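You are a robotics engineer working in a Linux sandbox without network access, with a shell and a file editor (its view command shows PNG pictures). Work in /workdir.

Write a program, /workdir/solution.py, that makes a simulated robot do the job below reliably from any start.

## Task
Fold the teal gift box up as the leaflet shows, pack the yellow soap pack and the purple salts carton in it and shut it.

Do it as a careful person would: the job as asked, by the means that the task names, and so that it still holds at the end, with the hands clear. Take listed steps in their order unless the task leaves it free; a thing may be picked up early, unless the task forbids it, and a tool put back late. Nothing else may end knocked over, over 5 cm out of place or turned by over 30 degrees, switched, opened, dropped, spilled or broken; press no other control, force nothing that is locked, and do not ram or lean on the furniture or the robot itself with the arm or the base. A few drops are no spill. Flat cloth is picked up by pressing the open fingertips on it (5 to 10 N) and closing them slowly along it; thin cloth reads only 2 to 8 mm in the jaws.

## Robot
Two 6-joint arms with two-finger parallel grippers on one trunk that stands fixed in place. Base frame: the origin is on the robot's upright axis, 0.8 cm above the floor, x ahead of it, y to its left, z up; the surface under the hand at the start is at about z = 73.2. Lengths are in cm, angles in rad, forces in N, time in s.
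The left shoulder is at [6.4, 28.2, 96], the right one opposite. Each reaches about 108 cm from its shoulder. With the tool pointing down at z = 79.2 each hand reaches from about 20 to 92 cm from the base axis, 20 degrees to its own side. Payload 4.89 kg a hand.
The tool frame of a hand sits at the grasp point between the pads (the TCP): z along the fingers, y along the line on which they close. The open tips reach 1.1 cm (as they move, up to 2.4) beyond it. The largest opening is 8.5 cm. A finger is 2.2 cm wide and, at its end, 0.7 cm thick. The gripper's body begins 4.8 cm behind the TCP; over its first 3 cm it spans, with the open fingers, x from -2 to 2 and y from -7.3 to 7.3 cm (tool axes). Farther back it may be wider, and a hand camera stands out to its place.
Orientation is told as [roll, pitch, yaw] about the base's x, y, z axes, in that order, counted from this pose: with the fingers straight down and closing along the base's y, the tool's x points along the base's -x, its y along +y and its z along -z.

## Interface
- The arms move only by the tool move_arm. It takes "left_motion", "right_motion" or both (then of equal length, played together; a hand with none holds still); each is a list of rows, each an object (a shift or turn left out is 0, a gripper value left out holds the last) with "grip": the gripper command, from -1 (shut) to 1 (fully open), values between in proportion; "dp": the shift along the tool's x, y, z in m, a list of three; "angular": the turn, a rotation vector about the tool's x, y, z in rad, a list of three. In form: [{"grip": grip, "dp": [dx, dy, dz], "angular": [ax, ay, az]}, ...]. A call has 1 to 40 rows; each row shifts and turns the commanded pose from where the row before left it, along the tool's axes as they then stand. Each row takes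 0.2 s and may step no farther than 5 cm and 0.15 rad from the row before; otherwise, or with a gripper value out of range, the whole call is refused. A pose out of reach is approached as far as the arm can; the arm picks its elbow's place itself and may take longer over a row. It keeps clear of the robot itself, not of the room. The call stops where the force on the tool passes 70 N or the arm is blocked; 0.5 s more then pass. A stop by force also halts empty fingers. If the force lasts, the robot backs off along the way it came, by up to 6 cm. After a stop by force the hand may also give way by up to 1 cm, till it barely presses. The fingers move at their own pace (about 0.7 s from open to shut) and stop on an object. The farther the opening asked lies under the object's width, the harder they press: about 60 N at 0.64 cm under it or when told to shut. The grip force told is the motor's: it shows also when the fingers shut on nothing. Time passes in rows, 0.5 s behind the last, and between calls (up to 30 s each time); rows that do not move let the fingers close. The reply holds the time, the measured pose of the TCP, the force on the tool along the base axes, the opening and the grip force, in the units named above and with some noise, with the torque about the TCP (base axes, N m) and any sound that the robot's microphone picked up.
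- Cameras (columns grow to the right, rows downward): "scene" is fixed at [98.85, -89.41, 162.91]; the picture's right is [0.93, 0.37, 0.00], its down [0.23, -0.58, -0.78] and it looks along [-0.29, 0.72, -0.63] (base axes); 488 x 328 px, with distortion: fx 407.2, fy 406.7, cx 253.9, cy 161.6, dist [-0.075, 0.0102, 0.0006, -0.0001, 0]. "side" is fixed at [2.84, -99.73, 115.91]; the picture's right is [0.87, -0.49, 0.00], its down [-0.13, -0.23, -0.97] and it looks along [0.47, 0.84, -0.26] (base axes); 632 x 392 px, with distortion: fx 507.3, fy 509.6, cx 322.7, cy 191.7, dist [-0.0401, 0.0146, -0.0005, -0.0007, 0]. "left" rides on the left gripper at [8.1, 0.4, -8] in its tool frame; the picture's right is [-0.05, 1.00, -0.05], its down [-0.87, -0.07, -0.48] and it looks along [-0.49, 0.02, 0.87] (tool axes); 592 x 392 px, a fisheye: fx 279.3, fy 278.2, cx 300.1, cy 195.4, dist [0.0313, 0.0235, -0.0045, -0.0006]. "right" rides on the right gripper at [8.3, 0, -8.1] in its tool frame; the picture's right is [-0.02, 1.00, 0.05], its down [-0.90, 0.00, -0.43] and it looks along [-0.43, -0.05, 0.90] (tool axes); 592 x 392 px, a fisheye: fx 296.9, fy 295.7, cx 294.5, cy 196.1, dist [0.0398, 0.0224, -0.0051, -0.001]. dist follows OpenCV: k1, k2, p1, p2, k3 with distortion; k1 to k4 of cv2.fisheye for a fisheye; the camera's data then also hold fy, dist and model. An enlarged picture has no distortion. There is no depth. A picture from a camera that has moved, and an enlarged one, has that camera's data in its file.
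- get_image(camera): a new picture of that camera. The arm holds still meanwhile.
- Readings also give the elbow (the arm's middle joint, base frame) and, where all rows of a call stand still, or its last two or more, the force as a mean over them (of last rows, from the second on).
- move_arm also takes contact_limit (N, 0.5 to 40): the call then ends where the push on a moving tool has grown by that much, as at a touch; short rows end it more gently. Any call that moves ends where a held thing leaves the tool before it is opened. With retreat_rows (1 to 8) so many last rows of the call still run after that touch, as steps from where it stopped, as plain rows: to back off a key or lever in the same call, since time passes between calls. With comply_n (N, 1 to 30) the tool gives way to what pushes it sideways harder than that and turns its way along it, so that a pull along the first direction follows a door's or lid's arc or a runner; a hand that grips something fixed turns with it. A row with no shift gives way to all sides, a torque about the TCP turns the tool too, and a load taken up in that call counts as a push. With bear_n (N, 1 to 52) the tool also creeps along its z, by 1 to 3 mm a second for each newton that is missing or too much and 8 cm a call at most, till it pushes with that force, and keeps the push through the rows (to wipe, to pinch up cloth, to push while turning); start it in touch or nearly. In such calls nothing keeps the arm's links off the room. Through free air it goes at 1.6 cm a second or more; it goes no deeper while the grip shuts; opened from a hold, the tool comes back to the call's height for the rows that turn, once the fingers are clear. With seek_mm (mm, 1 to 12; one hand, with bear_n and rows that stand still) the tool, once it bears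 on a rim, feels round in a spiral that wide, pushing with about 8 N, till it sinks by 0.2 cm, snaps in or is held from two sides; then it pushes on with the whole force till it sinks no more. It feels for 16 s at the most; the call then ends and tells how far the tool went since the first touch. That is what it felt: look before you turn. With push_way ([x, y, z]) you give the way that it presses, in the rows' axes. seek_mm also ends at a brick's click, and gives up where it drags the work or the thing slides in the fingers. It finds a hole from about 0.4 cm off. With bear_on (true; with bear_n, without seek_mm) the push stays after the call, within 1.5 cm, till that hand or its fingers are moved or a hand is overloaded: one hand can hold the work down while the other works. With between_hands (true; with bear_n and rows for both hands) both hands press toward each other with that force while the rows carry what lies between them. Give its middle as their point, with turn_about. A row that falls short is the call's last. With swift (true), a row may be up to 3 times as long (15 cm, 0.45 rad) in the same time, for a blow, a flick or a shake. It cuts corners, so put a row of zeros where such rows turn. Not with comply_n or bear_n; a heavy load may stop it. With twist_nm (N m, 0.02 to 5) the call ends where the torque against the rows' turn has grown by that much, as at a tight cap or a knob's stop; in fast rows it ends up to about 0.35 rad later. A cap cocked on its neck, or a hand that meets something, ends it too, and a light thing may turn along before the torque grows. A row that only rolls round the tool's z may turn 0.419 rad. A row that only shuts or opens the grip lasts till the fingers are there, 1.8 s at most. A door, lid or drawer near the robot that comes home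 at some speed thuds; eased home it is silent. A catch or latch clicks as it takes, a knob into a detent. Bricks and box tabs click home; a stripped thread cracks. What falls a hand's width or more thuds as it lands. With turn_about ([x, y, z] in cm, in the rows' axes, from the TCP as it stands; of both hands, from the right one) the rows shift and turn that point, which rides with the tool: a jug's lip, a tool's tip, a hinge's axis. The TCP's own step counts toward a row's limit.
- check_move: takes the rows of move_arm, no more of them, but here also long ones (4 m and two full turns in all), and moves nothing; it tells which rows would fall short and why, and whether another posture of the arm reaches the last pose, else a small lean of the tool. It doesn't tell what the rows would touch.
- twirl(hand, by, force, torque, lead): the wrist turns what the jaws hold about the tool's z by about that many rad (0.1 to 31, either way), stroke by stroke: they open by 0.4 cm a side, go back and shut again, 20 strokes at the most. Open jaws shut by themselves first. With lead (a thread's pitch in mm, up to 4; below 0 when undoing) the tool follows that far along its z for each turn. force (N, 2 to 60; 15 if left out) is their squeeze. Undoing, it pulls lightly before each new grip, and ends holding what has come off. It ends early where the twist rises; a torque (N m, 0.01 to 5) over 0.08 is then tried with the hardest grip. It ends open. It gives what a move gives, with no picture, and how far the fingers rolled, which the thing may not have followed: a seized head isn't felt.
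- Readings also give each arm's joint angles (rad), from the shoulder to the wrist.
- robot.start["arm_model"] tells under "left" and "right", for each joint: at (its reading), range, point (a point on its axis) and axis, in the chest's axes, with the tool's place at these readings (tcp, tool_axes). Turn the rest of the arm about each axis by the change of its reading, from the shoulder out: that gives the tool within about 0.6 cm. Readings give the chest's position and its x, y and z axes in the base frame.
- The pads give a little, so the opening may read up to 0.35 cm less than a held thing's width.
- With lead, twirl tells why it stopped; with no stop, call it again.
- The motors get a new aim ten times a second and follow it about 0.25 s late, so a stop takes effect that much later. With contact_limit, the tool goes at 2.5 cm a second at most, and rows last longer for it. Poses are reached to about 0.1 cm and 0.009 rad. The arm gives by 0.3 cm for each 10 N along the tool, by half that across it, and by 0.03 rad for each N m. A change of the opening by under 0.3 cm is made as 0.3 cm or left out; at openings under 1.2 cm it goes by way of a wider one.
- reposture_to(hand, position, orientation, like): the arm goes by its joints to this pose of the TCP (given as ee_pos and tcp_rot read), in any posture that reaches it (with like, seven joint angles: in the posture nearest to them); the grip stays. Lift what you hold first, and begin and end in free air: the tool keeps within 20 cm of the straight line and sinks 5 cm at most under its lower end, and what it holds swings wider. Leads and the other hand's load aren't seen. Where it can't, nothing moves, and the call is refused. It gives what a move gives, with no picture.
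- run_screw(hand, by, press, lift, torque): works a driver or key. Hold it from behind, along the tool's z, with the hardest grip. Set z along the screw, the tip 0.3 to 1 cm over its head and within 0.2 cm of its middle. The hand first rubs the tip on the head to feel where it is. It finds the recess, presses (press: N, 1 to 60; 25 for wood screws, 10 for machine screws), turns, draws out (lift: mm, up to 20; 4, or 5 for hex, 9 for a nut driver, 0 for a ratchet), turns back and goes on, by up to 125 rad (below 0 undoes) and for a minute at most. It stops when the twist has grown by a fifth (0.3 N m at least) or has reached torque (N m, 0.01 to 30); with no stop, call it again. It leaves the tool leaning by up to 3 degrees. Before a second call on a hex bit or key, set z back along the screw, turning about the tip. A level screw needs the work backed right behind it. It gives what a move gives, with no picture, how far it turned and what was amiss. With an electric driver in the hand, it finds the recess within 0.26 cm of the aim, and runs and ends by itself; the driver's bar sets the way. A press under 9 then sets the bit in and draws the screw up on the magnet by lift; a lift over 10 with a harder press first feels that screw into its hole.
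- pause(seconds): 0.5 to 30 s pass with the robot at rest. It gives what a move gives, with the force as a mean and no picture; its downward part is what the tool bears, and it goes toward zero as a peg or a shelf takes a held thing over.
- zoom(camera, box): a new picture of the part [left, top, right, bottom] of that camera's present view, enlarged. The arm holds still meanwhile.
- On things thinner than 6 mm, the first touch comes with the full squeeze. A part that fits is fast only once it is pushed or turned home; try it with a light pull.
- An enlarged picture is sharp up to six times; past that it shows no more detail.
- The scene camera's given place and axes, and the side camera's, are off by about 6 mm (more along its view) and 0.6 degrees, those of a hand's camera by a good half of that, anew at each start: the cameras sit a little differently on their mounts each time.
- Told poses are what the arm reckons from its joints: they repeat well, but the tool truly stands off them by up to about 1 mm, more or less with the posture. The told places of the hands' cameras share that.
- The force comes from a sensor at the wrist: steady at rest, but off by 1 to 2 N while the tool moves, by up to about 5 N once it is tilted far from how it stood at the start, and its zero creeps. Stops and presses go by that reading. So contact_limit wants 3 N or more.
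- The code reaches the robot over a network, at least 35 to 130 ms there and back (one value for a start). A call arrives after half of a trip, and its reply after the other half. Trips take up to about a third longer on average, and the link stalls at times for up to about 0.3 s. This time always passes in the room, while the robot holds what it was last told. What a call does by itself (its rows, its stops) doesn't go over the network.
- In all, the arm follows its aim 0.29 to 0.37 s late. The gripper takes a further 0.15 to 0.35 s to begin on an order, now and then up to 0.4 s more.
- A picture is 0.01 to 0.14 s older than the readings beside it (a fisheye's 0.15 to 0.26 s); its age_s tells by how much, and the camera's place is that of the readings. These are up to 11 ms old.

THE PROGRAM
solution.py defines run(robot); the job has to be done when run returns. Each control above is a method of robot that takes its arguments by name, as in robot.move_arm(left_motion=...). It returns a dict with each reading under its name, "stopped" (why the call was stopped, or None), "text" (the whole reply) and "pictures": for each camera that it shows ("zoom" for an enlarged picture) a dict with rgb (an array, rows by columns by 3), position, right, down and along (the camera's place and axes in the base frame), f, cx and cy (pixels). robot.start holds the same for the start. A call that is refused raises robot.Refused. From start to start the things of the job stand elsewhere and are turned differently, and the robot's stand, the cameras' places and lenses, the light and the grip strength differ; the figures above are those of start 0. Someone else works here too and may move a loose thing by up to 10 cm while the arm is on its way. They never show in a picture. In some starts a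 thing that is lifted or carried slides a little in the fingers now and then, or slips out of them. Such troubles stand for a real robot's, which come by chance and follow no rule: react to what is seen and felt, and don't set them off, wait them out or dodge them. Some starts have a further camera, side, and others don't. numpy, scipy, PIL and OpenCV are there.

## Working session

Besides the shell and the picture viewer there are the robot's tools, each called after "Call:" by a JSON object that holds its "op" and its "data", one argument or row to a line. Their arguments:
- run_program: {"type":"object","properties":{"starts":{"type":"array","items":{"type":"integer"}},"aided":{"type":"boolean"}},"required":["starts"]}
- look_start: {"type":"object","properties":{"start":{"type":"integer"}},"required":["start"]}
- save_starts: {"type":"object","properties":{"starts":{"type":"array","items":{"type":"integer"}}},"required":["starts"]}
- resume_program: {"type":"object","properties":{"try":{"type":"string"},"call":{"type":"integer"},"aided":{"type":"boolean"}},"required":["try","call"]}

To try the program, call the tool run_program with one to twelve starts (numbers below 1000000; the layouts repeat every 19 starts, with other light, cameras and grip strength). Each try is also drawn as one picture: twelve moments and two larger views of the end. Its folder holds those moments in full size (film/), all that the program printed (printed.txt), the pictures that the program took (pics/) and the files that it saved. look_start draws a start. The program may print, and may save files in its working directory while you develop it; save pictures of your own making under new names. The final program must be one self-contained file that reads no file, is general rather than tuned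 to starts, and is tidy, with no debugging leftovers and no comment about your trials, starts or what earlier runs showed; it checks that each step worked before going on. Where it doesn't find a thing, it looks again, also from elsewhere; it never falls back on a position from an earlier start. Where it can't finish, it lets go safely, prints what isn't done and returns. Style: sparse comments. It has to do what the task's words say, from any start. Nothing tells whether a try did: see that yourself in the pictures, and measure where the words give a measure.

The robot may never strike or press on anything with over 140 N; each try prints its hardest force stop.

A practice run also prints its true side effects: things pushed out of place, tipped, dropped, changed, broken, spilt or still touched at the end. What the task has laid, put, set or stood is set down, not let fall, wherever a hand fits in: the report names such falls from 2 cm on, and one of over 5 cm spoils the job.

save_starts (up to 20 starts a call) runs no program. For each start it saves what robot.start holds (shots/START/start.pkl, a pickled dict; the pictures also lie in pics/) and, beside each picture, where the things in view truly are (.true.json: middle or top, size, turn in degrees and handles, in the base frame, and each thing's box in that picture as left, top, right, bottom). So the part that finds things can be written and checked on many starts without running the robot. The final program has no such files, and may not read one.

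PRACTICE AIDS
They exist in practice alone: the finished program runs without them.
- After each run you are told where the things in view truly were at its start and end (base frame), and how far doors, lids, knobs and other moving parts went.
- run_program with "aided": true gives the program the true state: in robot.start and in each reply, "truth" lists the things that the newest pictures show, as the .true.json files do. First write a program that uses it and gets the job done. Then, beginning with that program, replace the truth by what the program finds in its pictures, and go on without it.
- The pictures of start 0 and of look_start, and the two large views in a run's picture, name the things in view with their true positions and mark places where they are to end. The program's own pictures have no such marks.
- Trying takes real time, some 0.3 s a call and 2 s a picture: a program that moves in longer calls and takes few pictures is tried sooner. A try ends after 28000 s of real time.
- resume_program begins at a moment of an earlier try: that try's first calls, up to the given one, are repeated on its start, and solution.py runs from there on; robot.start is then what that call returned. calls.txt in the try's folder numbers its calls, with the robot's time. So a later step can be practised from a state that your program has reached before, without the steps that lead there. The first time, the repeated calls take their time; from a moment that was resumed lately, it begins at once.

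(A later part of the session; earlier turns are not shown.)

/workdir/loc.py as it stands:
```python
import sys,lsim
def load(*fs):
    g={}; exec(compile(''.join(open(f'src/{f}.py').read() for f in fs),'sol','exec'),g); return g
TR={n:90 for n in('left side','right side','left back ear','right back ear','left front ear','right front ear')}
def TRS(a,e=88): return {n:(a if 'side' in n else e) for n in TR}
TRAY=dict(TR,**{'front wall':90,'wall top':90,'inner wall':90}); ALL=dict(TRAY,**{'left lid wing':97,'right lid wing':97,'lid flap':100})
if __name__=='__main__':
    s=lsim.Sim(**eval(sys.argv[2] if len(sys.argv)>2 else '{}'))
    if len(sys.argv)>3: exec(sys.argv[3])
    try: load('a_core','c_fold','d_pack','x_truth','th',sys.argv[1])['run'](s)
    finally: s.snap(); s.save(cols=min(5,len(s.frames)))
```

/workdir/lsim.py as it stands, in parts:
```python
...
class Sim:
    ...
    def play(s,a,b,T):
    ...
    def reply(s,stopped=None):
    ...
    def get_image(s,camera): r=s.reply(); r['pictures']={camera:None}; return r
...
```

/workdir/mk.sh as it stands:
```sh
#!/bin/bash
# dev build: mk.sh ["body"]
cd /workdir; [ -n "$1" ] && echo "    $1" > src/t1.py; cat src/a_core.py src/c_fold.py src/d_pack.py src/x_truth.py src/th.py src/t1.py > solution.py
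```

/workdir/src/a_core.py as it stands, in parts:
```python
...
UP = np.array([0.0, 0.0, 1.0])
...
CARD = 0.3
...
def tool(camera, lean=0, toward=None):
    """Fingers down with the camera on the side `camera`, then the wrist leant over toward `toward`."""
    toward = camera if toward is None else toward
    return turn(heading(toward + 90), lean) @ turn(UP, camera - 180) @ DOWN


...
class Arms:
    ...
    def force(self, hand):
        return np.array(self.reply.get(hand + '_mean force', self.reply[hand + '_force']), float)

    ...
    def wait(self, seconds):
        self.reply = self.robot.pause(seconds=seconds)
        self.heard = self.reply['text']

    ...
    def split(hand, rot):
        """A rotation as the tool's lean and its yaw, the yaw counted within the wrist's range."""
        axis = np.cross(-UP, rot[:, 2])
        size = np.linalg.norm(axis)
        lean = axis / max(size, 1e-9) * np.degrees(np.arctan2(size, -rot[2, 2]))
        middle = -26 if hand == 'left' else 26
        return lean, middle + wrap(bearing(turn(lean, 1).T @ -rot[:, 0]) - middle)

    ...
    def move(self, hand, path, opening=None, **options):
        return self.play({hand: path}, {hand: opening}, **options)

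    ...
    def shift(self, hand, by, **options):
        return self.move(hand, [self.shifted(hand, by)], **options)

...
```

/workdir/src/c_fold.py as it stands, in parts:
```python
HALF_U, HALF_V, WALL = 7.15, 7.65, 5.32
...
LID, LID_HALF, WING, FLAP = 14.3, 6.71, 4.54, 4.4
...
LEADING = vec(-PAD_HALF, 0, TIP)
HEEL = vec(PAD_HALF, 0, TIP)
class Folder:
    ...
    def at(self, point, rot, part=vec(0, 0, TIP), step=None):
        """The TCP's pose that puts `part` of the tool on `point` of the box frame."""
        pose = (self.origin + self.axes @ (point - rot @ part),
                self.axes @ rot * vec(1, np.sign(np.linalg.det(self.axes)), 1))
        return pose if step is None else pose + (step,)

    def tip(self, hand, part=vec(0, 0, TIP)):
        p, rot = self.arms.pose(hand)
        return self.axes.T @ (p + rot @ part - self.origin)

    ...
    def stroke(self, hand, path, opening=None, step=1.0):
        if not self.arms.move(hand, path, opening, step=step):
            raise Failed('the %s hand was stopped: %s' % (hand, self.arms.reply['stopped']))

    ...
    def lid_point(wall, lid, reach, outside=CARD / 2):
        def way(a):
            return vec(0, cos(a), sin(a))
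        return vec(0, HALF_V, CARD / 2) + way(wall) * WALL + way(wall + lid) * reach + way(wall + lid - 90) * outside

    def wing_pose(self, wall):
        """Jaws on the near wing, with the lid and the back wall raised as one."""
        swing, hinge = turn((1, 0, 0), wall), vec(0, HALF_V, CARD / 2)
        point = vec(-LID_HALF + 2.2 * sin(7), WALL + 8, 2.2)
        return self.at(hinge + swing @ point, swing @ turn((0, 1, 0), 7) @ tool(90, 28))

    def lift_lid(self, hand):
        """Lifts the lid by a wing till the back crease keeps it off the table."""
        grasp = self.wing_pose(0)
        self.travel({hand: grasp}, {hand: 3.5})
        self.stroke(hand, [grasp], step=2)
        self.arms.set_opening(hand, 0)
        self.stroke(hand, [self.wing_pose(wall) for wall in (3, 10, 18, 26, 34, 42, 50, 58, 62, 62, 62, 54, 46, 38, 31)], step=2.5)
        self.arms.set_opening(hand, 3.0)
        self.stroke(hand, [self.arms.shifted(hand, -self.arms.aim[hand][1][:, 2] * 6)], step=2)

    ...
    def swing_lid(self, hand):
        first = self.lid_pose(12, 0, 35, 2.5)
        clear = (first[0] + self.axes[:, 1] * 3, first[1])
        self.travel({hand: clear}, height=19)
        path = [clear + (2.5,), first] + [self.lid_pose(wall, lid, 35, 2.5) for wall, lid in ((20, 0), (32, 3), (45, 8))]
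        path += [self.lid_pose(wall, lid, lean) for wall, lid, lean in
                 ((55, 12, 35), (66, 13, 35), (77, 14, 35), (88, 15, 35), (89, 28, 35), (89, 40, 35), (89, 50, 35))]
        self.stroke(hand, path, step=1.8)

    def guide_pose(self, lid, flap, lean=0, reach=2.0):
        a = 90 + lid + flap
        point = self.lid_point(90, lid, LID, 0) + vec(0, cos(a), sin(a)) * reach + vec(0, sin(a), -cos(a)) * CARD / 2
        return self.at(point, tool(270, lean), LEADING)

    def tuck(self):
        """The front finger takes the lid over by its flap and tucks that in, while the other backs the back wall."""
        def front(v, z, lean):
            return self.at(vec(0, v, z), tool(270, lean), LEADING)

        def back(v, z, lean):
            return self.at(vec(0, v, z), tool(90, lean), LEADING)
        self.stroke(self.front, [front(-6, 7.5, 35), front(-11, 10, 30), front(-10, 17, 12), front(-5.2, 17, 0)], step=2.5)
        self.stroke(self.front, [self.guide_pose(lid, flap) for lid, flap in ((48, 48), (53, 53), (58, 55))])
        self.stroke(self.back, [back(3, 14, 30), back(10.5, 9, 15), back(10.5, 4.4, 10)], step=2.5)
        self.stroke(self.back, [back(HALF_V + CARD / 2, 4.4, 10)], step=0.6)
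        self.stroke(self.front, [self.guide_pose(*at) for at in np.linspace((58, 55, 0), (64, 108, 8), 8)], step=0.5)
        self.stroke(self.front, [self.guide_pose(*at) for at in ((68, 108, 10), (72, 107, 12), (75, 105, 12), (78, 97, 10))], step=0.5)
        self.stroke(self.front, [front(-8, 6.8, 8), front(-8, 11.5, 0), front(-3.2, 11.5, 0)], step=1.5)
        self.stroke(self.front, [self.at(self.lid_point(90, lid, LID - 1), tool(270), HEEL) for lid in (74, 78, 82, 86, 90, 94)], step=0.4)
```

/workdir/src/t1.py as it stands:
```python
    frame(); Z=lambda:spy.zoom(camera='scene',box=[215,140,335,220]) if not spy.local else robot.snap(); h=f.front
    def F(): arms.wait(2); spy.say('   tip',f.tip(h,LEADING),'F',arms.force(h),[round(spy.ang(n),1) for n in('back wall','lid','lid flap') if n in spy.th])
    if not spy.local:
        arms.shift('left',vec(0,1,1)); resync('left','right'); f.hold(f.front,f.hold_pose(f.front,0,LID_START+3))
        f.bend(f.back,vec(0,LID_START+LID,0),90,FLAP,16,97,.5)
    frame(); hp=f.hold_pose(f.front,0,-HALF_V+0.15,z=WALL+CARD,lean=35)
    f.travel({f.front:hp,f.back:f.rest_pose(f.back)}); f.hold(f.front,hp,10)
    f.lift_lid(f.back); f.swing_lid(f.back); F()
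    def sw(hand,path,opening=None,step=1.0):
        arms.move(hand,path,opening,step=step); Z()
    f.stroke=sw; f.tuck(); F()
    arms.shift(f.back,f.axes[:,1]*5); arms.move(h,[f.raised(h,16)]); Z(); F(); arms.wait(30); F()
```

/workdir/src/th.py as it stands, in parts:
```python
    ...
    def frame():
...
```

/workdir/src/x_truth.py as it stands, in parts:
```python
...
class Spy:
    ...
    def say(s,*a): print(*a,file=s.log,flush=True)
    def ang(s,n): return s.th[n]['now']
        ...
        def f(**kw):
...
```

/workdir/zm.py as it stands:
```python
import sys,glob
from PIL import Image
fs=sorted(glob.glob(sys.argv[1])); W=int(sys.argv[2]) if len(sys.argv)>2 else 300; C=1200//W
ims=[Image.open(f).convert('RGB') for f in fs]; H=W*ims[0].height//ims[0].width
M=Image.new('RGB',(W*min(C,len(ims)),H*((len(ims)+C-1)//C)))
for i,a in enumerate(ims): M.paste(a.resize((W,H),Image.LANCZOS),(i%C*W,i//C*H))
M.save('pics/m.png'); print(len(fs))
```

```bash
cd /workdir && python3 - <<'E'
s=open('src/c_fold.py').read()
s=s.replace("[back(HALF_V + CARD / 2, 4.4, 10)]","[back(HALF_V - 0.15, 4.4, 10)]")
s=s.replace("(64, 108, 8), 8)","(63, 122, 8), 8)").replace("((68, 108, 10), (72, 107, 12), (75, 105, 12), (78, 97, 10))","((68, 122, 12), (72, 120, 14), (76, 118, 14), (79, 108, 10))")
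s=s.replace("        self.stroke(self.front, [self.at(self.lid_point(90, lid, LID - 1), tool(270), HEEL) for lid in (74, 78, 82, 86, 90, 94)], step=0.4)","        self.arms.move(self.front, [self.at(self.lid_point(90, lid, LID - 1), tool(270), HEEL) for lid in (74, 78, 82, 86, 90, 96)], step=0.4, contact_limit=18)")
open('src/c_fold.py','w').write(s)
E
./mk.sh; for mu in "muf=.7,muc=.7" "muf=1.4,muc=1.2,mut=.8"; do python3 loc.py t1 "dict(angles=dict(ALL,**{'lid flap':48}),$mu)" "s.view=((-45,0,12),(0,0,9),380)" | sed -e 's/[LR] front ear\/wall top [0-9]*,* *//g' | cut -c1-200 | sed -n '14,$p'; done
```

```text
13 sw t=30 lid=58 fl=56  ~ lid/L_pad 1, lid flap/R_pad 1 GAP(2.3, 'L_blk', 'R_blk')
14 sw t=32 fl=54  ~ lid flap/R_pad 1
15 sw t=33 fl=59 box=58.0,-6.3,0  ~ lid flap/R_pad 2, back wall/L_pad 2
16 sw t=36 B=85 lid=67 Rw=99 fl=115 box=58.0,-6.5,0 rF=-0,-6,3  ~ back wall/L_pad 6, lid flap/R_pad 7, L back ear/L lid wing 1, R back ear/R lid wing 2
17 sw t=38 B=87 lid=81 Rw=97 fl=106 box=58.0,-6.3,0 rF=-0,-4,1  ~ L back ear/L lid wing 1, R back ear/R lid wing 2, front wall/R front ear 1, back wall/L_pad 5, lid flap/R_pad 6
18 sw t=40 lid=80 Rw=98 fl=94 box=58.0,-6.5,-0  ~ R back ear/R lid wing 1, front wall/R front ear 1, inner wall/lid flap 1
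19 tuck t=45 Lbe=92 T=90 I=91 B=89 lid=94 Rw=97 fl=84 box=57.8,-6.4,0 rF=-4,-2,16  ~ L back ear/L lid wing 3, R back ear/R lid wing 2, front wall/R front ear 1, inner wall/lid flap 2, lid/R back ear 9
20 F t=47 rF=-4,-1,16  ~ base/lid flap 6, L back ear/lid 74, lid/R back ear 37, inner wall/lid flap 1
   tip [-0.15 -3.43  5.  ] F [-3.9 -1.4 15.5] [88.9, 94.2, 84.2]
21 run t=48 Rbe=92  ~ base/lid flap 8, L back ear/lid 71, lid/R back ear 71, inner wall/lid flap 2, inner wall/L front ear 1, inner wall/R front ear 1
22 run t=49 Lbe=90 Rbe=90 lid=92 fl=86  ~ L back ear/lid 6, lid/R back ear 6, inner wall/lid flap 1
23 F t=51 box=57.9,-6.4,0  ~ L back ear/lid 6, lid/R back ear 6, inner wall/lid flap 1
   tip [-0.   -3.39 16.  ] F [-0. -0.  0.] [89.0, 92.2, 86.5]
24 run t=81  ~ L back ear/lid 5, lid/R back ear 5, inner wall/lid flap 1
25 F t=83 fl=87  ~ L back ear/lid 5, lid/R back ear 5, inner wall/lid flap 1
   tip [-0.   -3.39 16.  ] F [-0. -0.  0.] [89.0, 92.2, 86.5]
13 sw t=30 lid=58 fl=54  ~ front wall/L front ear 1, lid/L_pad 1, lid flap/R_pad 1 GAP(2.3, 'L_blk', 'R_blk')
14 sw t=32  ~ front wall/L front ear 1, lid flap/R_pad 1
15 sw t=33 lid=57 fl=59 box=58.0,-6.2,0  ~ front wall/L front ear 1, lid flap/R_pad 2, front wall/R front ear 1, back wall/L_pad 3
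16 sw t=36 B=86 lid=67 fl=114 box=58.0,-6.3,0 rF=-1,-6,3  ~ front wall/L front ear 2, back wall/L_pad 7, lid flap/R_pad 7, front wall/R front ear 2
17 sw t=38 T=87 B=88 lid=82 Rw=98 fl=106 rF=-1,-5,1  ~ front wall/R front ear 3, back wall/L_pad 7, lid flap/R_pad 6, R back ear/R lid wing 4, L back ear/L lid wing 2
18 sw t=40 B=87 lid=81 Rw=99 fl=95 box=58.0,-6.5,0  ~ R back ear/R lid wing 1, front wall/R front ear 4, inner wall/lid flap 1, back wall/L_pad 1
19 tuck t=45 Lbe=101 Rbe=94 T=89 I=91 B=90 lid=93 Rw=97 fl=87 box=57.7,-6.4,0 rF=-7,-6,16 STOP  ~ back wall/R back ear 5, R back ear/R lid wing 4, front wall/R front ear 6, inner wall/lid flap 2, L ba
20 F t=47 fl=86 rF=-7,-5,16  ~ back wall/L back ear 4, L back ear/lid 44, back wall/R back ear 5, lid/R back ear 158, front wall/R front ear 5, inner wall/lid flap 1
   tip [-0.27 -3.57  5.04] F [-7.3 -5.1 16.2] [90.3, 92.6, 86.3]
21 run t=48 T=90  ~ back wall/L back ear 4, L back ear/lid 56, back wall/R back ear 6, lid/R back ear 151, front wall/R front ear 5, inner wall/lid flap 3, inner wall/L front ear 1, base/lid flap 2, i
22 run t=49 Lbe=90 Rbe=93 lid=92 fl=87  ~ L back ear/lid 6, lid/R back ear 18, front wall/R front ear 1, inner wall/lid flap 1
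23 F t=51  ~ L back ear/lid 3, lid/R back ear 15, front wall/R front ear 1, inner wall/lid flap 1
   tip [-0.03 -3.38 15.19] F [-0.  0.  0.] [89.5, 91.6, 87.2]
24 run t=81 Ls=91  ~ L back ear/lid 3, lid/R back ear 14, front wall/R front ear 1, inner wall/lid flap 1
25 F t=83  ~ L back ear/lid 3, lid/R back ear 13, front wall/R front ear 1, inner wall/lid flap 1
   tip [-0.03 -3.38 15.19] F [-0.  0.  0.] [89.5, 91.5, 87.3]
```

Call:
{"op": "resume_program", "data": {
  "try": "020_start17",
  "call": 114,
  "aided": true
}}

```text
start 17: the simulator could not run this start; take another
```

```bash
cd /workdir; cut -c1-200 runs/025_start17/log.txt | sed -n '7,$p'; python3 zm.py 'runs/025_start17/pics/*zoom*.png' 240
```

```text
cut: runs/025_start17/log.txt: No such file or directory
Traceback (most recent call last):
  File "/workdir/zm.py", line 4, in <module>
    ims=[Image.open(f).convert('RGB') for f in fs]; H=W*ims[0].height//ims[0].width
                                                        ~~~^^^
IndexError: list index out of range
```

View /workdir/pics/m.png

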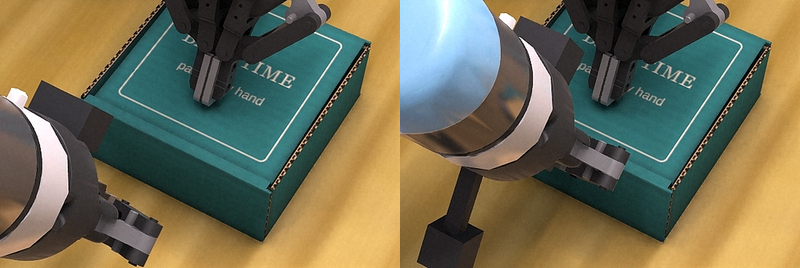

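Call:
{"op": "resume_program", "data": {
  "try": "020_start17",
  "call": 114,
  "aided": true
}}

```text
start 17: the program ran to its end; ended at 444 s after 43 calls; force stops 0; side effects: none; picture: runs/026_start17/film.png
truly, at the start (base frame, cm): teal gift box middle [65.7, 1.5, 74.5], turned 0.0 degrees; yellow soap pack middle [55.1, 37.6, 75.3], turned -71.0 degrees; teal gift box inside top [65.7, 1.7, 74.7], turned 0.0 degrees; purple salts carton middle [57.9, -28.4, 75.3], turned -80.0 degrees; teal gift box left lid wing middle [56.9, 21.9, 74.5], turned to 0.0 degrees (shut 90.0, open 0.0); teal gift box lid middle [65.6, 21.6, 74.5], turned to 0.0 degrees (shut 90.0, open 0.0); teal gift box lid flap middle [65.6, 30.9, 74.5], turned to 0.0 degrees (shut 90.0, open 0.0); teal gift box left back ear middle [55.9, 11.7, 74.5], turned to 0.0 degrees (shut 90.0, open 0.0); teal gift box back wall middle [65.7, 11.8, 74.5], turned to -0.0 degrees (shut 90.0, open 0.0); teal gift box left front ear middle [56.0, -8.8, 74.5], turned to -0.0 degrees (shut 90.0, open 0.0); teal gift box right lid wing middle [74.3, 22.0, 74.5], turned to 0.0 degrees (shut 90.0, open 0.0); teal gift box inner wall middle [65.8, -14.8, 74.5], turned to 0.0 degrees (shut 90.0, open 0.0); teal gift box wall top middle [65.8, -11.8, 74.5], turned to -0.0 degrees (shut 90.0, open 0.0); teal gift box front wall middle [65.8, -8.8, 74.5], turned to -0.0 degrees (shut 90.0, open 0.0); teal gift box right back ear middle [75.5, 11.8, 74.5], turned to 0.0 degrees (shut 90.0, open 0.0); teal gift box left side middle [55.9, 1.4, 74.5], turned to -0.0 degrees (shut 90.0, open 0.0)
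truly, at the end (base frame, cm): teal gift box middle [59.6, -5.9, 74.5], turned 1.0 degrees; yellow soap pack middle [41.9, 19.9, 75.3], turned -1.0 degrees; teal gift box inside top [59.6, -5.8, 74.7], turned 1.0 degrees; purple salts carton middle [57.9, -28.4, 75.3], turned -80.0 degrees; teal gift box lid middle [59.2, 14.1, 75.9], turned to -3.1 degrees (shut 90.0, open 0.0); teal gift box right lid wing middle [65.6, 14.4, 77.9], turned to 98.5 degrees (shut 90.0, open 0.0); teal gift box left lid wing middle [52.7, 14.1, 77.9], turned to 96.2 degrees (shut 90.0, open 0.0); teal gift box lid flap middle [59.0, 22.8, 78.0], turned to 39.3 degrees (shut 90.0, open 0.0); teal gift box back wall middle [59.4, 4.4, 74.9], turned to 7.9 degrees (shut 90.0, open 0.0); teal gift box left back ear middle [55.2, 1.5, 77.2], turned to 85.8 degrees (shut 90.0, open 0.0); teal gift box right back ear middle [63.7, 1.5, 77.2], turned to 88.3 degrees (shut 90.0, open 0.0); teal gift box wall top middle [59.7, -13.3, 79.8], turned to 91.0 degrees (shut 90.0, open 0.0); teal gift box right side middle [66.7, -5.8, 77.2], turned to 89.5 degrees (shut 90.0, open 0.0); teal gift box left side middle [52.4, -6.1, 77.2], turned to 89.5 degrees (shut 90.0, open 0.0); teal gift box inner wall middle [59.7, -12.9, 77.2], turned to 88.2 degrees (shut 90.0, open 0.0); teal gift box front wall middle [59.7, -13.6, 77.2], turned to 89.5 degrees (shut 90.0, open 0.0)
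truly, parts that move: teal gift box left lid wing turns from 90 (shut) to 0 (open) degrees: 0 at the start, 0 to 165 on the way, 96.2 at the end; teal gift box lid turns from 90 (shut) to 0 (open) degrees: 0 at the start, -3.1 to 1.1 on the way, -3.1 at the end; teal gift box lid flap turns from 90 (shut) to 0 (open) degrees: 0 at the start, 0 to 95.8 on the way, 39.3 at the end; teal gift box left back ear turns from 90 (shut) to 0 (open) degrees: 0 at the start, -69.3 to 146.8 on the way, 85.8 at the end; teal gift box back wall turns from 90 (shut) to 0 (open) degrees: -0 at the start, -1.7 to 15.3 on the way, 7.9 at the end; teal gift box left front ear turns from 90 (shut) to 0 (open) degrees: -0 at the start, -69.3 to 148.2 on the way, 89.6 at the end; teal gift box right lid wing turns from 90 (shut) to 0 (open) degrees: 0 at the start, 0 to 165.9 on the way, 98.5 at the end; teal gift box inner wall turns from 90 (shut) to 0 (open) degrees: 0 at the start, 0 to 122.8 on the way, 88.2 at the end
```

```bash
cd /workdir; ls runs | tail -3; R=runs/$(ls runs | tail -1); ls $R; cut -c1-200 $R/log.txt | sed -n '7,$p'; python3 zm.py "$R/pics/*zoom*.png" 240
```

```text
023_start17
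024_start17
026_start17
calls.txt
film
film.png
log.txt
pics
printed.txt
solution.py
7 bend t=346 fl=96 lF=-1,2,-1
8 bend t=347 lF=-1,3,-1 rF=-4,-3,20
9 bend t=349 fl=50
10 travel t=352 Lfe=90 Rfe=90
11 hold t=353 rF=-3,-0,14
12 hold t=354 rF=-1,-0,9
13 travel t=357 w=3.48
14 lift_lid t=359 w=3.48
15 lift_lid t=360 Lw=97 w=0.27
16 lift_lid t=364 lid=1 Lw=96 Rw=98 box=59.6,-0.5,1 w=0.27
17 lift_lid t=366 lid=-1 box=59.5,-0.5,1 w=3.0
18 lift_lid t=367 w=3.0
19 travel t=369 B=15
20 swing_lid t=376 B=8 box=59.6,-5.9,1
21 F t=379
   tip [ 0.04 -5.69  6.52] F [ 0.33 -0.34 -0.33] [7.9, -0.9, 49.8]
22 sw t=382
24 sw t=384
26 sw t=387 lid=-3 fl=39
28 sw t=389
30 sw t=392
32 sw t=395
34 sw t=398
36 tuck t=403
37 F t=406
   tip [ 0.05 -3.36  4.15] F [-0.18  0.07  0.76] [7.9, -3.1, 39.3]
38 run t=407
39 run t=408
41 F t=411
   tip [ 0.05 -3.37 15.93] F [-0.5   0.18 -0.24] [7.9, -3.1, 39.3]
42 run t=442
43 F t=444
   tip [ 0.05 -3.37 15.93] F [-0.65  0.19 -0.31] [7.9, -3.1, 39.3]
8
```

```bash
cd /workdir && python3 - <<'E'
s=open('src/c_fold.py').read()
s=s.replace("clear = (first[0] + self.axes[:, 1] * 3, first[1])","clear = (first[0] + self.axes[:, 1] * 6, first[1])")
s=s.replace("""        self.stroke(hand, [self.wing_pose(wall) for wall in (3, 10, 18, 26, 34, 42, 50, 58, 62, 62, 62, 54, 46, 38, 31)], step=2.5)
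""","""        self.stroke(hand, [self.wing_pose(wall) for wall in (3, 10, 18, 26, 34, 42, 50, 58, 62)], step=2.5)
        self.arms.wait(4)
        self.stroke(hand, [self.wing_pose(wall) for wall in (54, 46, 38, 30)], step=2.5)
""")
open('src/c_fold.py','w').write(s)
E
./mk.sh; python3 loc.py t1 "dict(angles=dict(ALL,**{'lid flap':45}),K=.5,muf=1.5,muc=1.2)" | sed -e 's/[LR] front ear\/wall top [0-9]*,* *//g' | cut -c1-150 | sed -n '6,22p'
```

```text
6 lift_lid t=11 B=57 lid=4 box=58.0,-6.2,0 TILT1 w=0.29  ~ wall top/R_pad 11, L lid wing/L_pad 55, front wall/L front ear 7, front wall/R front ear 7
7 lift_lid t=15 B=58 box=58.0,-6.2,0 rF=-0,-4,10  ~ front wall/L front ear 6, wall top/R_pad 11, L lid wing/L_pad 55
8 lift_lid t=16 B=29 lid=1 box=58.0,-6.0,0 w=0.29  ~ wall top/R_pad 11, L lid wing/L_pad 55, front wall/L front ear 1
9 lift_lid t=17 B=19 lid=-1 w=3.0  ~ front wall/L front ear 1, wall top/R_pad 10
10 lift_lid t=18 w=3.0  ~ front wall/L front ear 1, wall top/R_pad 10
11 travel t=20  ~ front wall/L front ear 1, wall top/R_pad 10
12 swing_lid t=28 B=90 lid=48 box=58.1,-6.0,0  ~ front wall/L front ear 1, wall top/R_pad 11, lid flap/L_pad 1, lid flap/L_fola 1, lid/L_pad 1, back w
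13 F t=30 rF=1,-0,10  ~ back wall/L back ear 1, front wall/L front ear 1, wall top/R_pad 10, lid/L_pad 1
   tip [ 0.02 -5.7   6.85] F [ 0.6 -0.  10.5] [90.2, 48.0, 45.2]
14 sw t=32 box=58.0,-6.1,0  ~ front wall/L front ear 1, lid/L_pad 1 GAP(3.6, 'L_blk', 'R_blk')
15 sw t=34 lid=58 fl=54  ~ lid/L_pad 1, front wall/L front ear 1, lid flap/R_pad 1 GAP(2.3, 'L_blk', 'R_blk')
16 sw t=36 lid=59 fl=52  ~ front wall/L front ear 1, lid flap/R_pad 1
17 sw t=38 lid=58 fl=58 box=58.0,-6.3,-0  ~ front wall/L front ear 1, lid flap/R_pad 3, back wall/L_pad 3
18 sw t=40 Lbe=94 Rbe=93 B=85 lid=67 Lw=98 Rw=107 fl=110 box=58.0,-6.4,-0 rF=-1,-8,5  ~ front wall/L front ear 1, back wall/L_pad 7, lid flap/R_pad 9,
19 sw t=43 Ls=91 Rs=91 Lbe=90 Rbe=98 T=90 B=87 lid=81 Lw=96 Rw=159 fl=102 box=58.0,-6.3,0 rF=-1,-7,3  ~ L back ear/L lid wing 39, R back ear/R lid win
20 sw t=45 Lbe=89 Rbe=89 B=80 lid=54 Rw=98 fl=123 box=57.9,-7.0,0 rF=-0,-3,3  ~ L back ear/L lid wing 2, R back ear/R lid wing 20, inner wall/lid flap
21 tuck t=48 Lbe=98 Rbe=98 B=81 lid=56 Lw=99 Rw=112 fl=125 box=57.8,-6.8,-0 rF=-4,-9,22 STOP  ~ L side/wall top 8, inner wall/L side 6, L back ear/L l
```

```bash
cd /workdir && python3 - <<'E'
s=open('src/c_fold.py').read()
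a=s.index("        self.stroke(self.back, [back(3, 14"); b=s.index("        self.stroke(self.front, [front(-8, 6.8")
s=s[:a]+'''        self.stroke(self.back, [back(3, 14, 30), back(10.5, 9, 10), back(10.5, 3, 0)], step=2.5)
        self.origin = self.origin - self.axes[:, 1] * 0.25
        self.stroke(self.back, [back(HALF_V + CARD / 2, 3, 0)], step=0.6)
        self.arms.play({self.front: [self.guide_pose(*at) for at in np.linspace((58, 55, 0), (62, 116, 8), 9)],
                        self.back: [back(HALF_V + CARD / 2 - give, 3, 0) for give in np.linspace(0, 0.3, 6)]})
        self.stroke(self.front, [self.guide_pose(*at) for at in ((68, 116, 12), (72, 115, 14), (76, 113, 14), (79, 104, 10))], step=0.5)
'''+s[b:]
open('src/c_fold.py','w').write(s)
E
./mk.sh; for mu in "muf=.7,muc=.7" "K=.5,muf=1.5,muc=1.2"; do python3 loc.py t1 "dict(angles=dict(ALL,**{'lid flap':45}),$mu)" | sed -e 's/[LR] front ear\/wall top [0-9]*,* *//g; s/front wall\/[LR] front ear [0-9]*,* *//g' | cut -c1-190 | sed -n '16,25p'; done
```

```text
15 sw t=34 lid=58 fl=52 box=58.0,-6.1,-0  ~ lid/L_pad 1, lid flap/R_pad 1 GAP(2.3, 'L_blk', 'R_blk')
16 sw t=37 lid=59 fl=51  ~ lid flap/R_pad 1
17 sw t=38 lid=58 fl=56 box=58.0,-6.2,0  ~ lid flap/R_pad 2, back wall/L_pad 3
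18 tuck t=40 lid=62 fl=112 box=58.0,-6.4,0 lF=-0,6,0 rF=-0,-6,3  ~ lid flap/R_pad 7, back wall/L_pad 6
19 sw t=43 Ls=91 lid=79 fl=103 rF=-0,-5,1  ~ back wall/L_pad 6, lid flap/R_pad 6
20 sw t=46 B=87 lid=81 Rw=98 fl=94 box=58.0,-6.8,0  ~ R back ear/R lid wing 1, inner wall/lid flap 2 GAP(3.4, 'L_body', 'R_blk')
21 tuck t=50 Ls=90 Lbe=93 T=90 I=91 B=89 lid=94 Rw=97 fl=84 box=57.8,-6.7,0 rF=-5,-2,16  ~ L back ear/L lid wing 4, back wall/R back ear 2, R back ear/R lid wing 2, inner wall/lid flap 2, li
22 F t=52 rF=-5,-2,16  ~ base/lid flap 8, L back ear/lid 36, lid/R back ear 40, inner wall/lid flap 1 GAP(2.2, 'L_blk', 'R_blk')
   tip [-0.19 -3.44  5.  ] F [-4.9 -1.7 15.5] [88.8, 94.3, 84.0]
23 run t=53 Rbe=91  ~ base/lid flap 11, L back ear/lid 35, lid/R back ear 39, inner wall/lid flap 1
15 sw t=34 lid=58 fl=54  ~ lid/L_pad 1, lid flap/R_pad 1 GAP(2.3, 'L_blk', 'R_blk')
16 sw t=37 lid=59 fl=52  ~ lid flap/R_pad 1
17 sw t=38 lid=58 fl=58 box=58.0,-6.2,-0  ~ lid flap/R_pad 2, back wall/L_pad 2
18 tuck t=40 B=89 lid=63 fl=107 box=58.0,-6.4,0 lF=-1,8,-0 rF=-1,-8,4  ~ lid flap/R_pad 8, back wall/L_pad 8
19 sw t=43 F=89 T=88 B=90 lid=79 fl=99 box=58.0,-6.3,0 rF=-1,-7,2  ~ back wall/L_pad 7, lid flap/R_pad 8, 
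20 sw t=46 Ls=91 T=89 B=87 lid=82 Rw=100 fl=93 box=58.0,-6.8,0  ~ L back ear/L lid wing 1, inner wall/L front ear 4, R back ear/R lid wing 2, inner wall/R front ear 9, inner wall/lid flap 2 
21 tuck t=50 Lbe=95 T=90 I=91 B=89 lid=94 Lw=98 Rw=97 fl=84 box=57.8,-6.7,0 rF=-5,-3,16  ~ L back ear/L lid wing 5, inner wall/L front ear 7, back wall/R back ear 4, R back ear/R lid wing 3,
22 F t=52 rF=-5,-2,16  ~ base/lid flap 8, L back ear/lid 28, L back ear/L lid wing 1, inner wall/L front ear 4, back wall/R back ear 2, lid/R back ear 70, inner wall/R front ear 10, inner wa
   tip [-0.18 -3.47  5.  ] F [-4.8 -2.4 15.5] [89.0, 94.2, 84.1]
23 run t=53 Lbe=96 Lw=97  ~ base/lid flap 9, L back ear/lid 27, inner wall/L front ear 4, back wall/R back ear 2, lid/R back ear 69, inner wall/R front ear 10, inner wall/lid flap 2
```

```bash
cd /workdir && python3 - <<'E'
s=open('src/c_fold.py').read()
s=s.replace("""        self.stroke(self.front, [front(-8, 6.8, 8), front(-8, 11.5, 0), front(-3.2, 11.5, 0)], step=1.5)
""","""        self.arms.play({self.front: [front(-7.3, 6.4, 10) + (0.3,), front(-8.2, 11.5, 12), front(-3.2, 11.5, 12)],
                        self.back: [back(HALF_V + CARD / 2, 3, 0) + (0.12,)]}, step=1.5)
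""").replace("LID - 1), tool(270), HEEL)","LID - 1), tool(270, 12), HEEL)").replace("(62, 116, 8)","(62, 119, 8)").replace("((68, 116, 12), (72, 115, 14), (76, 113, 14), (79, 104, 10))","((68, 119, 12), (72, 118, 14), (76, 116, 14), (79, 106, 10))")
open('src/c_fold.py','w').write(s)
E
./mk.sh; python3 loc.py t1 "dict(angles=dict(ALL,**{'lid flap':45}))" | sed -e 's/[LR] front ear\/wall top [0-9]*,* *//g; s/front wall\/[LR] front ear [0-9]*,* *//g' | cut -c1-120 | sed -n '19,23p'
```

```text
18 tuck t=40 B=89 lid=62 fl=115 box=58.0,-6.4,0 lF=-0,6,0 rF=-0,-6,3  ~ back wall/L_pad 7, lid flap/R_pad 7
19 sw t=43 T=88 B=90 lid=79 fl=105 rF=-0,-4,1  ~ back wall/L_pad 7, lid flap/R_pad 6
20 tuck t=46 B=87 lid=81 Rw=98 fl=94 box=58.0,-6.5,0  ~ back wall/L_pad 3, lid flap/R_pad 3, R back ear/R lid wing 1, in
21 tuck t=51 Ls=91 Lbe=101 Rbe=93 T=90 I=91 B=90 lid=93 Rw=97 fl=86 box=58.0,-6.4,-0 rF=-0,-3,13  ~ R back ear/R lid win
22 F t=53 Lbe=99 rF=-0,-3,13  ~ base/lid flap 4, back wall/L back ear 1, L back ear/lid 17, back wall/R back ear 3, lid/
```

Call:
{"op": "resume_program", "data": {
  "try": "020_start17",
  "call": 114,
  "aided": true
}}

```text
start 17: the program ran to its end; ended at 452 s after 43 calls; force stops 0; side effects: none; picture: runs/027_start17/film.png
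truly, at the start (base frame, cm): teal gift box middle [65.7, 1.5, 74.5], turned 0.0 degrees; yellow soap pack middle [55.1, 37.6, 75.3], turned -71.0 degrees; teal gift box inside top [65.7, 1.7, 74.7], turned 0.0 degrees; purple salts carton middle [57.9, -28.4, 75.3], turned -80.0 degrees; teal gift box left lid wing middle [56.9, 21.9, 74.5], turned to 0.0 degrees (shut 90.0, open 0.0); teal gift box lid middle [65.6, 21.6, 74.5], turned to 0.0 degrees (shut 90.0, open 0.0); teal gift box lid flap middle [65.6, 30.9, 74.5], turned to 0.0 degrees (shut 90.0, open 0.0); teal gift box left back ear middle [55.9, 11.7, 74.5], turned to 0.0 degrees (shut 90.0, open 0.0); teal gift box back wall middle [65.7, 11.8, 74.5], turned to -0.0 degrees (shut 90.0, open 0.0); teal gift box left front ear middle [56.0, -8.8, 74.5], turned to -0.0 degrees (shut 90.0, open 0.0); teal gift box right lid wing middle [74.3, 22.0, 74.5], turned to 0.0 degrees (shut 90.0, open 0.0); teal gift box inner wall middle [65.8, -14.8, 74.5], turned to 0.0 degrees (shut 90.0, open 0.0); teal gift box wall top middle [65.8, -11.8, 74.5], turned to -0.0 degrees (shut 90.0, open 0.0); teal gift box front wall middle [65.8, -8.8, 74.5], turned to -0.0 degrees (shut 90.0, open 0.0); teal gift box right back ear middle [75.5, 11.8, 74.5], turned to 0.0 degrees (shut 90.0, open 0.0); teal gift box left side middle [55.9, 1.4, 74.5], turned to -0.0 degrees (shut 90.0, open 0.0)
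truly, at the end (base frame, cm): teal gift box middle [59.5, -4.4, 74.6], turned 1.0 degrees; yellow soap pack middle [41.9, 19.9, 75.3], turned -1.0 degrees; teal gift box inside top [59.5, -4.2, 74.7], turned 1.0 degrees; purple salts carton middle [57.9, -28.4, 75.3], turned -80.0 degrees; teal gift box lid middle [59.3, 6.9, 85.7], turned to 40.5 degrees (shut 90.0, open 0.0); teal gift box back wall middle [59.3, 5.0, 76.5], turned to 48.5 degrees (shut 90.0, open 0.0); teal gift box lid flap middle [59.3, 5.0, 93.7], turned to 66.9 degrees (shut 90.0, open 0.0); teal gift box left back ear middle [55.1, 3.0, 77.2], turned to 86.6 degrees (shut 90.0, open 0.0); teal gift box right back ear middle [63.6, 3.1, 77.2], turned to 88.5 degrees (shut 90.0, open 0.0); teal gift box right lid wing middle [65.7, 5.0, 86.0], turned to 98.4 degrees (shut 90.0, open 0.0); teal gift box left lid wing middle [52.9, 4.8, 86.0], turned to 96.6 degrees (shut 90.0, open 0.0); teal gift box wall top middle [59.6, -11.7, 79.8], turned to 91.1 degrees (shut 90.0, open 0.0); teal gift box inner wall middle [59.6, -11.4, 77.2], turned to 88.2 degrees (shut 90.0, open 0.0); teal gift box front wall middle [59.6, -12.1, 77.2], turned to 89.5 degrees (shut 90.0, open 0.0); teal gift box right side middle [66.7, -4.3, 77.2], turned to 89.5 degrees (shut 90.0, open 0.0); teal gift box left side middle [52.3, -4.5, 77.2], turned to 89.5 degrees (shut 90.0, open 0.0)
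truly, parts that move: teal gift box left lid wing turns from 90 (shut) to 0 (open) degrees: 0 at the start, 0 to 98 on the way, 96.6 at the end; teal gift box lid turns from 90 (shut) to 0 (open) degrees: 0 at the start, -0.3 to 78.7 on the way, 40.5 at the end; teal gift box lid flap turns from 90 (shut) to 0 (open) degrees: 0 at the start, 0 to 122.2 on the way, 66.9 at the end; teal gift box left back ear turns from 90 (shut) to 0 (open) degrees: 0 at the start, 0 to 90 on the way, 86.6 at the end; teal gift box back wall turns from 90 (shut) to 0 (open) degrees: -0 at the start, -0.2 to 90.5 on the way, 48.5 at the end; teal gift box left front ear turns from 90 (shut) to 0 (open) degrees: -0 at the start, -0 to -0 on the way, -0 at the end; teal gift box right lid wing turns from 90 (shut) to 0 (open) degrees: 0 at the start, 0 to 98.6 on the way, 98.4 at the end; teal gift box inner wall turns from 90 (shut) to 0 (open) degrees: 0 at the start, 0 to 88.2 on the way, 88.2 at the end
```

```bash
cd /workdir; R=runs/$(ls runs | tail -1); echo $R; cut -c1-200 $R/log.txt | sed -n '14,$p'; python3 zm.py "$R/pics/*zoom*.png" 240
```

```text
runs/027_start17
14 lift_lid t=360 w=3.48
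15 lift_lid t=361 Lw=97 w=0.27
16 lift_lid t=364 Lbe=87 B=58 lid=4 Rw=98 box=59.5,-0.4,1 TILT1 w=0.27
17 lift_lid t=368 Lbe=88 lid=3 box=59.5,-0.5,1 rF=1,-1,8
18 lift_lid t=370 Lbe=86 B=29 lid=1 w=0.27
19 lift_lid t=372 B=23 lid=0 w=3.0
20 lift_lid t=373 w=3.0
21 travel t=376
22 swing_lid t=385 Lbe=90 Rbe=90 B=90 lid=47
23 F t=387 rF=0,-0,8
   tip [ 0.12 -5.66  6.83] F [ 0.42 -0.19  7.81] [90.5, 46.6, 50.2]
24 sw t=390 lid=45 box=59.5,-1.0,1
26 sw t=392 I=88 lid=58 fl=54 box=59.5,-0.3,1
28 sw t=395 lid=57 box=59.5,-0.1,1
30 sw t=397 lid=56 fl=66 box=59.5,-0.6,1
32 tuck t=400 lid=61 fl=122 box=59.5,-0.9,2 lF=0,4,0 rF=-0,-4,3
33 sw t=403 lid=79 fl=112 box=59.5,-0.9,1 rF=0,-4,1
35 tuck t=406 Lbe=88 Rbe=89 B=61 lid=47 fl=67 box=59.5,-4.4,1
36 tuck t=411 Lbe=87 B=51 lid=62 fl=94
37 F t=413
   tip [ 0.02 -3.41  4.63] F [ 0.11 -0.31  1.21] [51.4, 61.8, 93.9]
38 run t=414 Rbe=88
39 run t=416 B=48 lid=40 fl=67
41 F t=419
   tip [ 0.08 -3.38 16.18] F [-0.09  0.16 -0.33] [48.5, 40.5, 66.9]
42 run t=449
43 F t=452
   tip [ 0.08 -3.38 16.18] F [-0.2   0.18 -0.32] [48.5, 40.5, 66.9]
6
```

```bash
cd /workdir && grep -E " (47[2-8])\." runs/022_start17/calls.txt; cp src/t1.py src/t_tuck.py
cat > src/t1.py <<'E'
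    frame(); h=f.back; spy.quiet=True; spy.get_image(camera='scene')
    def F(): arms.wait(.6); t=spy.th['lid']; spy.say('   tip',f.tip(h,LEADING)[1:],'F',arms.force(h),'lid',t['now'],t['centre'][1:],[l for l in arms.reply['text'].split('\n') if 'heard' in l])
    def up():
        for i in range(8): arms.shift(h,UP*.2,step=.1); F()
    def down(d): arms.shift(h,-UP*d,step=.2); spy.say('down',[l for l in arms.reply['text'].split('\n') if 'heard' in l]); F()
    F(); up(); down(1.6); arms.wait(20); spy.say('dwell'); F(); up(); down(4.2); arms.wait(3); arms.shift(h,UP*2.6,step=.2); F(); up()
E
./mk.sh
```

```text
199 472.4 s move_arm
200 472.5 s zoom
201 474.3 s move_arm
202 475.8 s move_arm
203 477.0 s move_arm
204 478.1 s move_arm
205 478.2 s zoom
```

Call:
{"op": "resume_program", "data": {
  "try": "022_start17",
  "call": 202,
  "aided": true
}}

```text
start 17: the program ran to its end; ended at 579 s after 59 calls; force stops 0; side effects: gift lid is still touched; picture: runs/028_start17/film.png
truly, at the start (base frame, cm): teal gift box middle [65.7, 1.5, 74.5], turned 0.0 degrees; yellow soap pack middle [55.1, 37.6, 75.3], turned -71.0 degrees; teal gift box inside top [65.7, 1.7, 74.7], turned 0.0 degrees; purple salts carton middle [57.9, -28.4, 75.3], turned -80.0 degrees; teal gift box left lid wing middle [56.9, 21.9, 74.5], turned to 0.0 degrees (shut 90.0, open 0.0); teal gift box lid middle [65.6, 21.6, 74.5], turned to 0.0 degrees (shut 90.0, open 0.0); teal gift box lid flap middle [65.6, 30.9, 74.5], turned to 0.0 degrees (shut 90.0, open 0.0); teal gift box left back ear middle [55.9, 11.7, 74.5], turned to 0.0 degrees (shut 90.0, open 0.0); teal gift box back wall middle [65.7, 11.8, 74.5], turned to -0.0 degrees (shut 90.0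, open 0.0); teal gift box left front ear middle [56.0, -8.8, 74.5], turned to -0.0 degrees (shut 90.0, open 0.0); teal gift box right lid wing middle [74.3, 22.0, 74.5], turned to 0.0 degrees (shut 90.0, open 0.0); teal gift box inner wall middle [65.8, -14.8, 74.5], turned to 0.0 degrees (shut 90.0, open 0.0); teal gift box wall top middle [65.8, -11.8, 74.5], turned to -0.0 degrees (shut 90.0, open 0.0); teal gift box front wall middle [65.8, -8.8, 74.5], turned to -0.0 degrees (shut 90.0, open 0.0); teal gift box right back ear middle [75.5, 11.8, 74.5], turned to 0.0 degrees (shut 90.0, open 0.0); teal gift box left side middle [55.9, 1.4, 74.5], turned to -0.0 degrees (shut 90.0, open 0.0)
truly, at the end (base frame, cm): teal gift box middle [59.6, -0.4, 74.5], turned 1.0 degrees; yellow soap pack middle [59.6, -2.8, 75.6], turned 1.0 degrees; purple salts carton middle [59.8, 2.5, 75.6], turned 1.0 degrees; teal gift box lid middle [59.6, 0.3, 80.4], turned to 88.3 degrees (shut 90.0, open 0.0); teal gift box lid flap middle [59.7, -6.5, 78.7], turned to 102.4 degrees (shut 90.0, open 0.0); teal gift box wall top middle [59.8, -7.8, 79.8], turned to 91.0 degrees (shut 90.0, open 0.0); teal gift box front wall middle [59.8, -8.1, 77.2], turned to 89.5 degrees (shut 90.0, open 0.0); teal gift box left lid wing middle [53.2, -0.3, 78.4], turned to 97.6 degrees (shut 90.0, open 0.0); teal gift box right lid wing middle [66.0, 0.0, 78.4], turned to 98.5 degrees (shut 90.0, open 0.0); teal gift box left side middle [52.5, -0.6, 77.2], turned to 89.8 degrees (shut 90.0, open 0.0); teal gift box right side middle [66.8, -0.3, 77.2], turned to 89.8 degrees (shut 90.0, open 0.0); teal gift box back wall middle [59.5, 7.3, 77.2], turned to 87.7 degrees (shut 90.0, open 0.0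); teal gift box left back ear middle [55.2, 6.8, 77.2], turned to 89.5 degrees (shut 90.0, open 0.0); teal gift box right back ear middle [63.7, 7.0, 77.2], turned to 89.5 degrees (shut 90.0, open 0.0); gift box leaflet middle [90.6, 11.5, 87.7], turned -85.0 degrees; yellow t-shirt middle [83.9, -39.3, 78.2], its own corners (two of the hem, then the upper outer ends) [[92.0, -37.8, 74.9], [85.0, -39.5, 74.9], [78.7, -29.4, 74.9], [90.3, -46.2, 74.9]], the middle of its top edge [75.3, -37.5, 75.1], 20% lying open
truly, parts that move: teal gift box left lid wing turns from 90 (shut) to 0 (open) degrees: 0 at the start, 0 to 98 on the way, 97.6 at the end; teal gift box lid turns from 90 (shut) to 0 (open) degrees: 0 at the start, -0.4 to 94.9 on the way, 88.3 at the end; teal gift box lid flap turns from 90 (shut) to 0 (open) degrees: 0 at the start, 0 to 172 on the way, 102.4 at the end; teal gift box left back ear turns from 90 (shut) to 0 (open) degrees: 0 at the start, 0 to 92.4 on the way, 89.5 at the end; teal gift box back wall turns from 90 (shut) to 0 (open) degrees: -0 at the start, -0 to 90.6 on the way, 87.7 at the end; teal gift box left front ear turns from 90 (shut) to 0 (open) degrees: -0 at the start, -0 to -0 on the way, -0 at the end; teal gift box right lid wing turns from 90 (shut) to 0 (open) degrees: 0 at the start, 0 to 98.6 on the way, 98.5 at the end; teal gift box inner wall turns from 90 (shut) to 0 (open) degrees: 0 at the start, 0 to 0 on the way, 0 at the end
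```

```bash
cd /workdir; R=runs/$(ls runs | tail -1); echo $R; cut -c1-200 $R/log.txt | sed 's/ \[\]$//'
```

```text
runs/028_start17
   tip [-4.26  5.79] F [-0.61 -0.12  2.48] lid 92.7 [0.0, 79.5]
   tip [-4.27  5.94] F [-0.03  0.33  0.61] lid 92.1 [0.0, 79.6]
   tip [-4.27  6.05] F [-0.29  0.57 -0.1 ] lid 91.5 [0.0, 79.7]
   tip [-4.26  6.23] F [-0.38  0.12 -0.41] lid 90.4 [0.0, 79.8]
   tip [-4.27  6.46] F [-0.48  0.05 -0.15] lid 89.3 [0.0, 79.9]
   tip [-4.24  6.63] F [-0.96  0.47 -0.14] lid 88.3 [0.0, 80.1]
   tip [-4.22  6.85] F [-1.19  0.55 -0.01] lid 87.2 [0.1, 80.2]
   tip [-4.21  7.05] F [-0.83  0.15  0.  ] lid 86.2 [0.1, 80.4]
   tip [-4.2   7.24] F [-0.72  0.31  0.12] lid 85.3 [0.1, 80.5]
down
   tip [-4.26  5.78] F [-1.04 -0.14  5.17] lid 93.6 [0.1, 79.5]
dwell
   tip [-4.26  5.78] F [-0.99  0.02  5.12] lid 93.7 [0.1, 79.5]
   tip [-4.25  5.8 ] F [-0.39  0.11  1.3 ] lid 93.7 [0.1, 79.5]
   tip [-4.21  6.  ] F [-0.46  0.67  0.72] lid 92.7 [0.1, 79.6]
   tip [-4.2  6.2] F [-0.56  0.81  0.29] lid 91.7 [0.1, 79.8]
   tip [-4.22  6.38] F [-0.78  0.57  0.46] lid 90.6 [0.1, 79.9]
   tip [-4.21  6.5 ] F [-0.43  0.89  0.37] lid 90.0 [0.1, 80.0]
   tip [-4.2   6.68] F [-0.44  0.92 -0.17] lid 89.0 [0.1, 80.1]
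   tip [-4.19  6.89] F [-0.58  0.76 -0.19] lid 88.0 [0.2, 80.3]
   tip [-4.18  7.08] F [-0.74  1.08 -0.18] lid 87.1 [0.2, 80.4]
down
   tip [-4.39  5.66] F [-13.56  -1.03  59.89] lid 92.7 [0.0, 79.4]
   tip [-4.21  5.73] F [ 0.46 -1.08  5.66] lid 94.8 [0.2, 79.4]
   tip [-4.19  5.75] F [ 0.84 -1.6   3.23] lid 94.9 [0.2, 79.4]
   tip [-4.1   5.86] F [-0.71  0.26  0.73] lid 94.2 [0.2, 79.5]
   tip [-4.09  6.1 ] F [-0.72  0.74  1.03] lid 93.1 [0.2, 79.7]
   tip [-4.1  6.2] F [-0.96  0.92  0.82] lid 92.5 [0.2, 79.8]
   tip [-4.09  6.41] F [-1.2   0.72  0.84] lid 91.4 [0.2, 79.9]
   tip [-4.07  6.58] F [-0.7   0.35  0.49] lid 90.4 [0.2, 80.1]
   tip [-4.08  6.79] F [-0.94  0.37  0.5 ] lid 89.4 [0.3, 80.2]
   tip [-4.06  7.01] F [-0.49  0.59  0.22] lid 88.3 [0.3, 80.4]
```

```bash
cd /workdir && grep -E " (40[0-6])\." runs/027_start17/calls.txt
cat > src/t1.py <<'E'
    frame(); h=f.front; spy.quiet=True; spy.get_image(camera='scene')
    def F(): arms.wait(.6); t=spy.th['lid']; spy.say('   tip',f.tip(h,LEADING)[1:],'F',arms.force(h),arms.force(f.back),'lid',t['now'],t['centre'][1:],'fl',spy.ang('lid flap'),'box',spy.th['teal gift box']['centre'][1],[l for l in arms.reply['text'].split('\n') if 'heard' in l])
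    F()
    for i in range(7): arms.shift(h,-f.axes[:,1]*.25,step=.1); F()
    arms.shift(f.back,f.axes[:,1]*2,step=.2); spy.say('back off'); F()
    arms.shift(h,-f.axes[:,1]*1); arms.shift(h,UP*5); arms.shift(h,f.axes[:,1]*4); F()
    for l in (74,80,83,86,88,90): arms.move(h,[f.at(f.lid_point(90,l,LID-1),tool(270,12),HEEL)],step=.4); F()
    arms.shift(h,UP*3); spy.say('quick'); F(); arms.shift(h,-UP*4.5,step=.4); F(); arms.shift(h,UP*4.5); spy.say('quick'); F(); arms.wait(30); F()
E
./mk.sh
```

```text
147 402.6 s move_arm
148 402.7 s zoom
149 405.8 s move_arm
```

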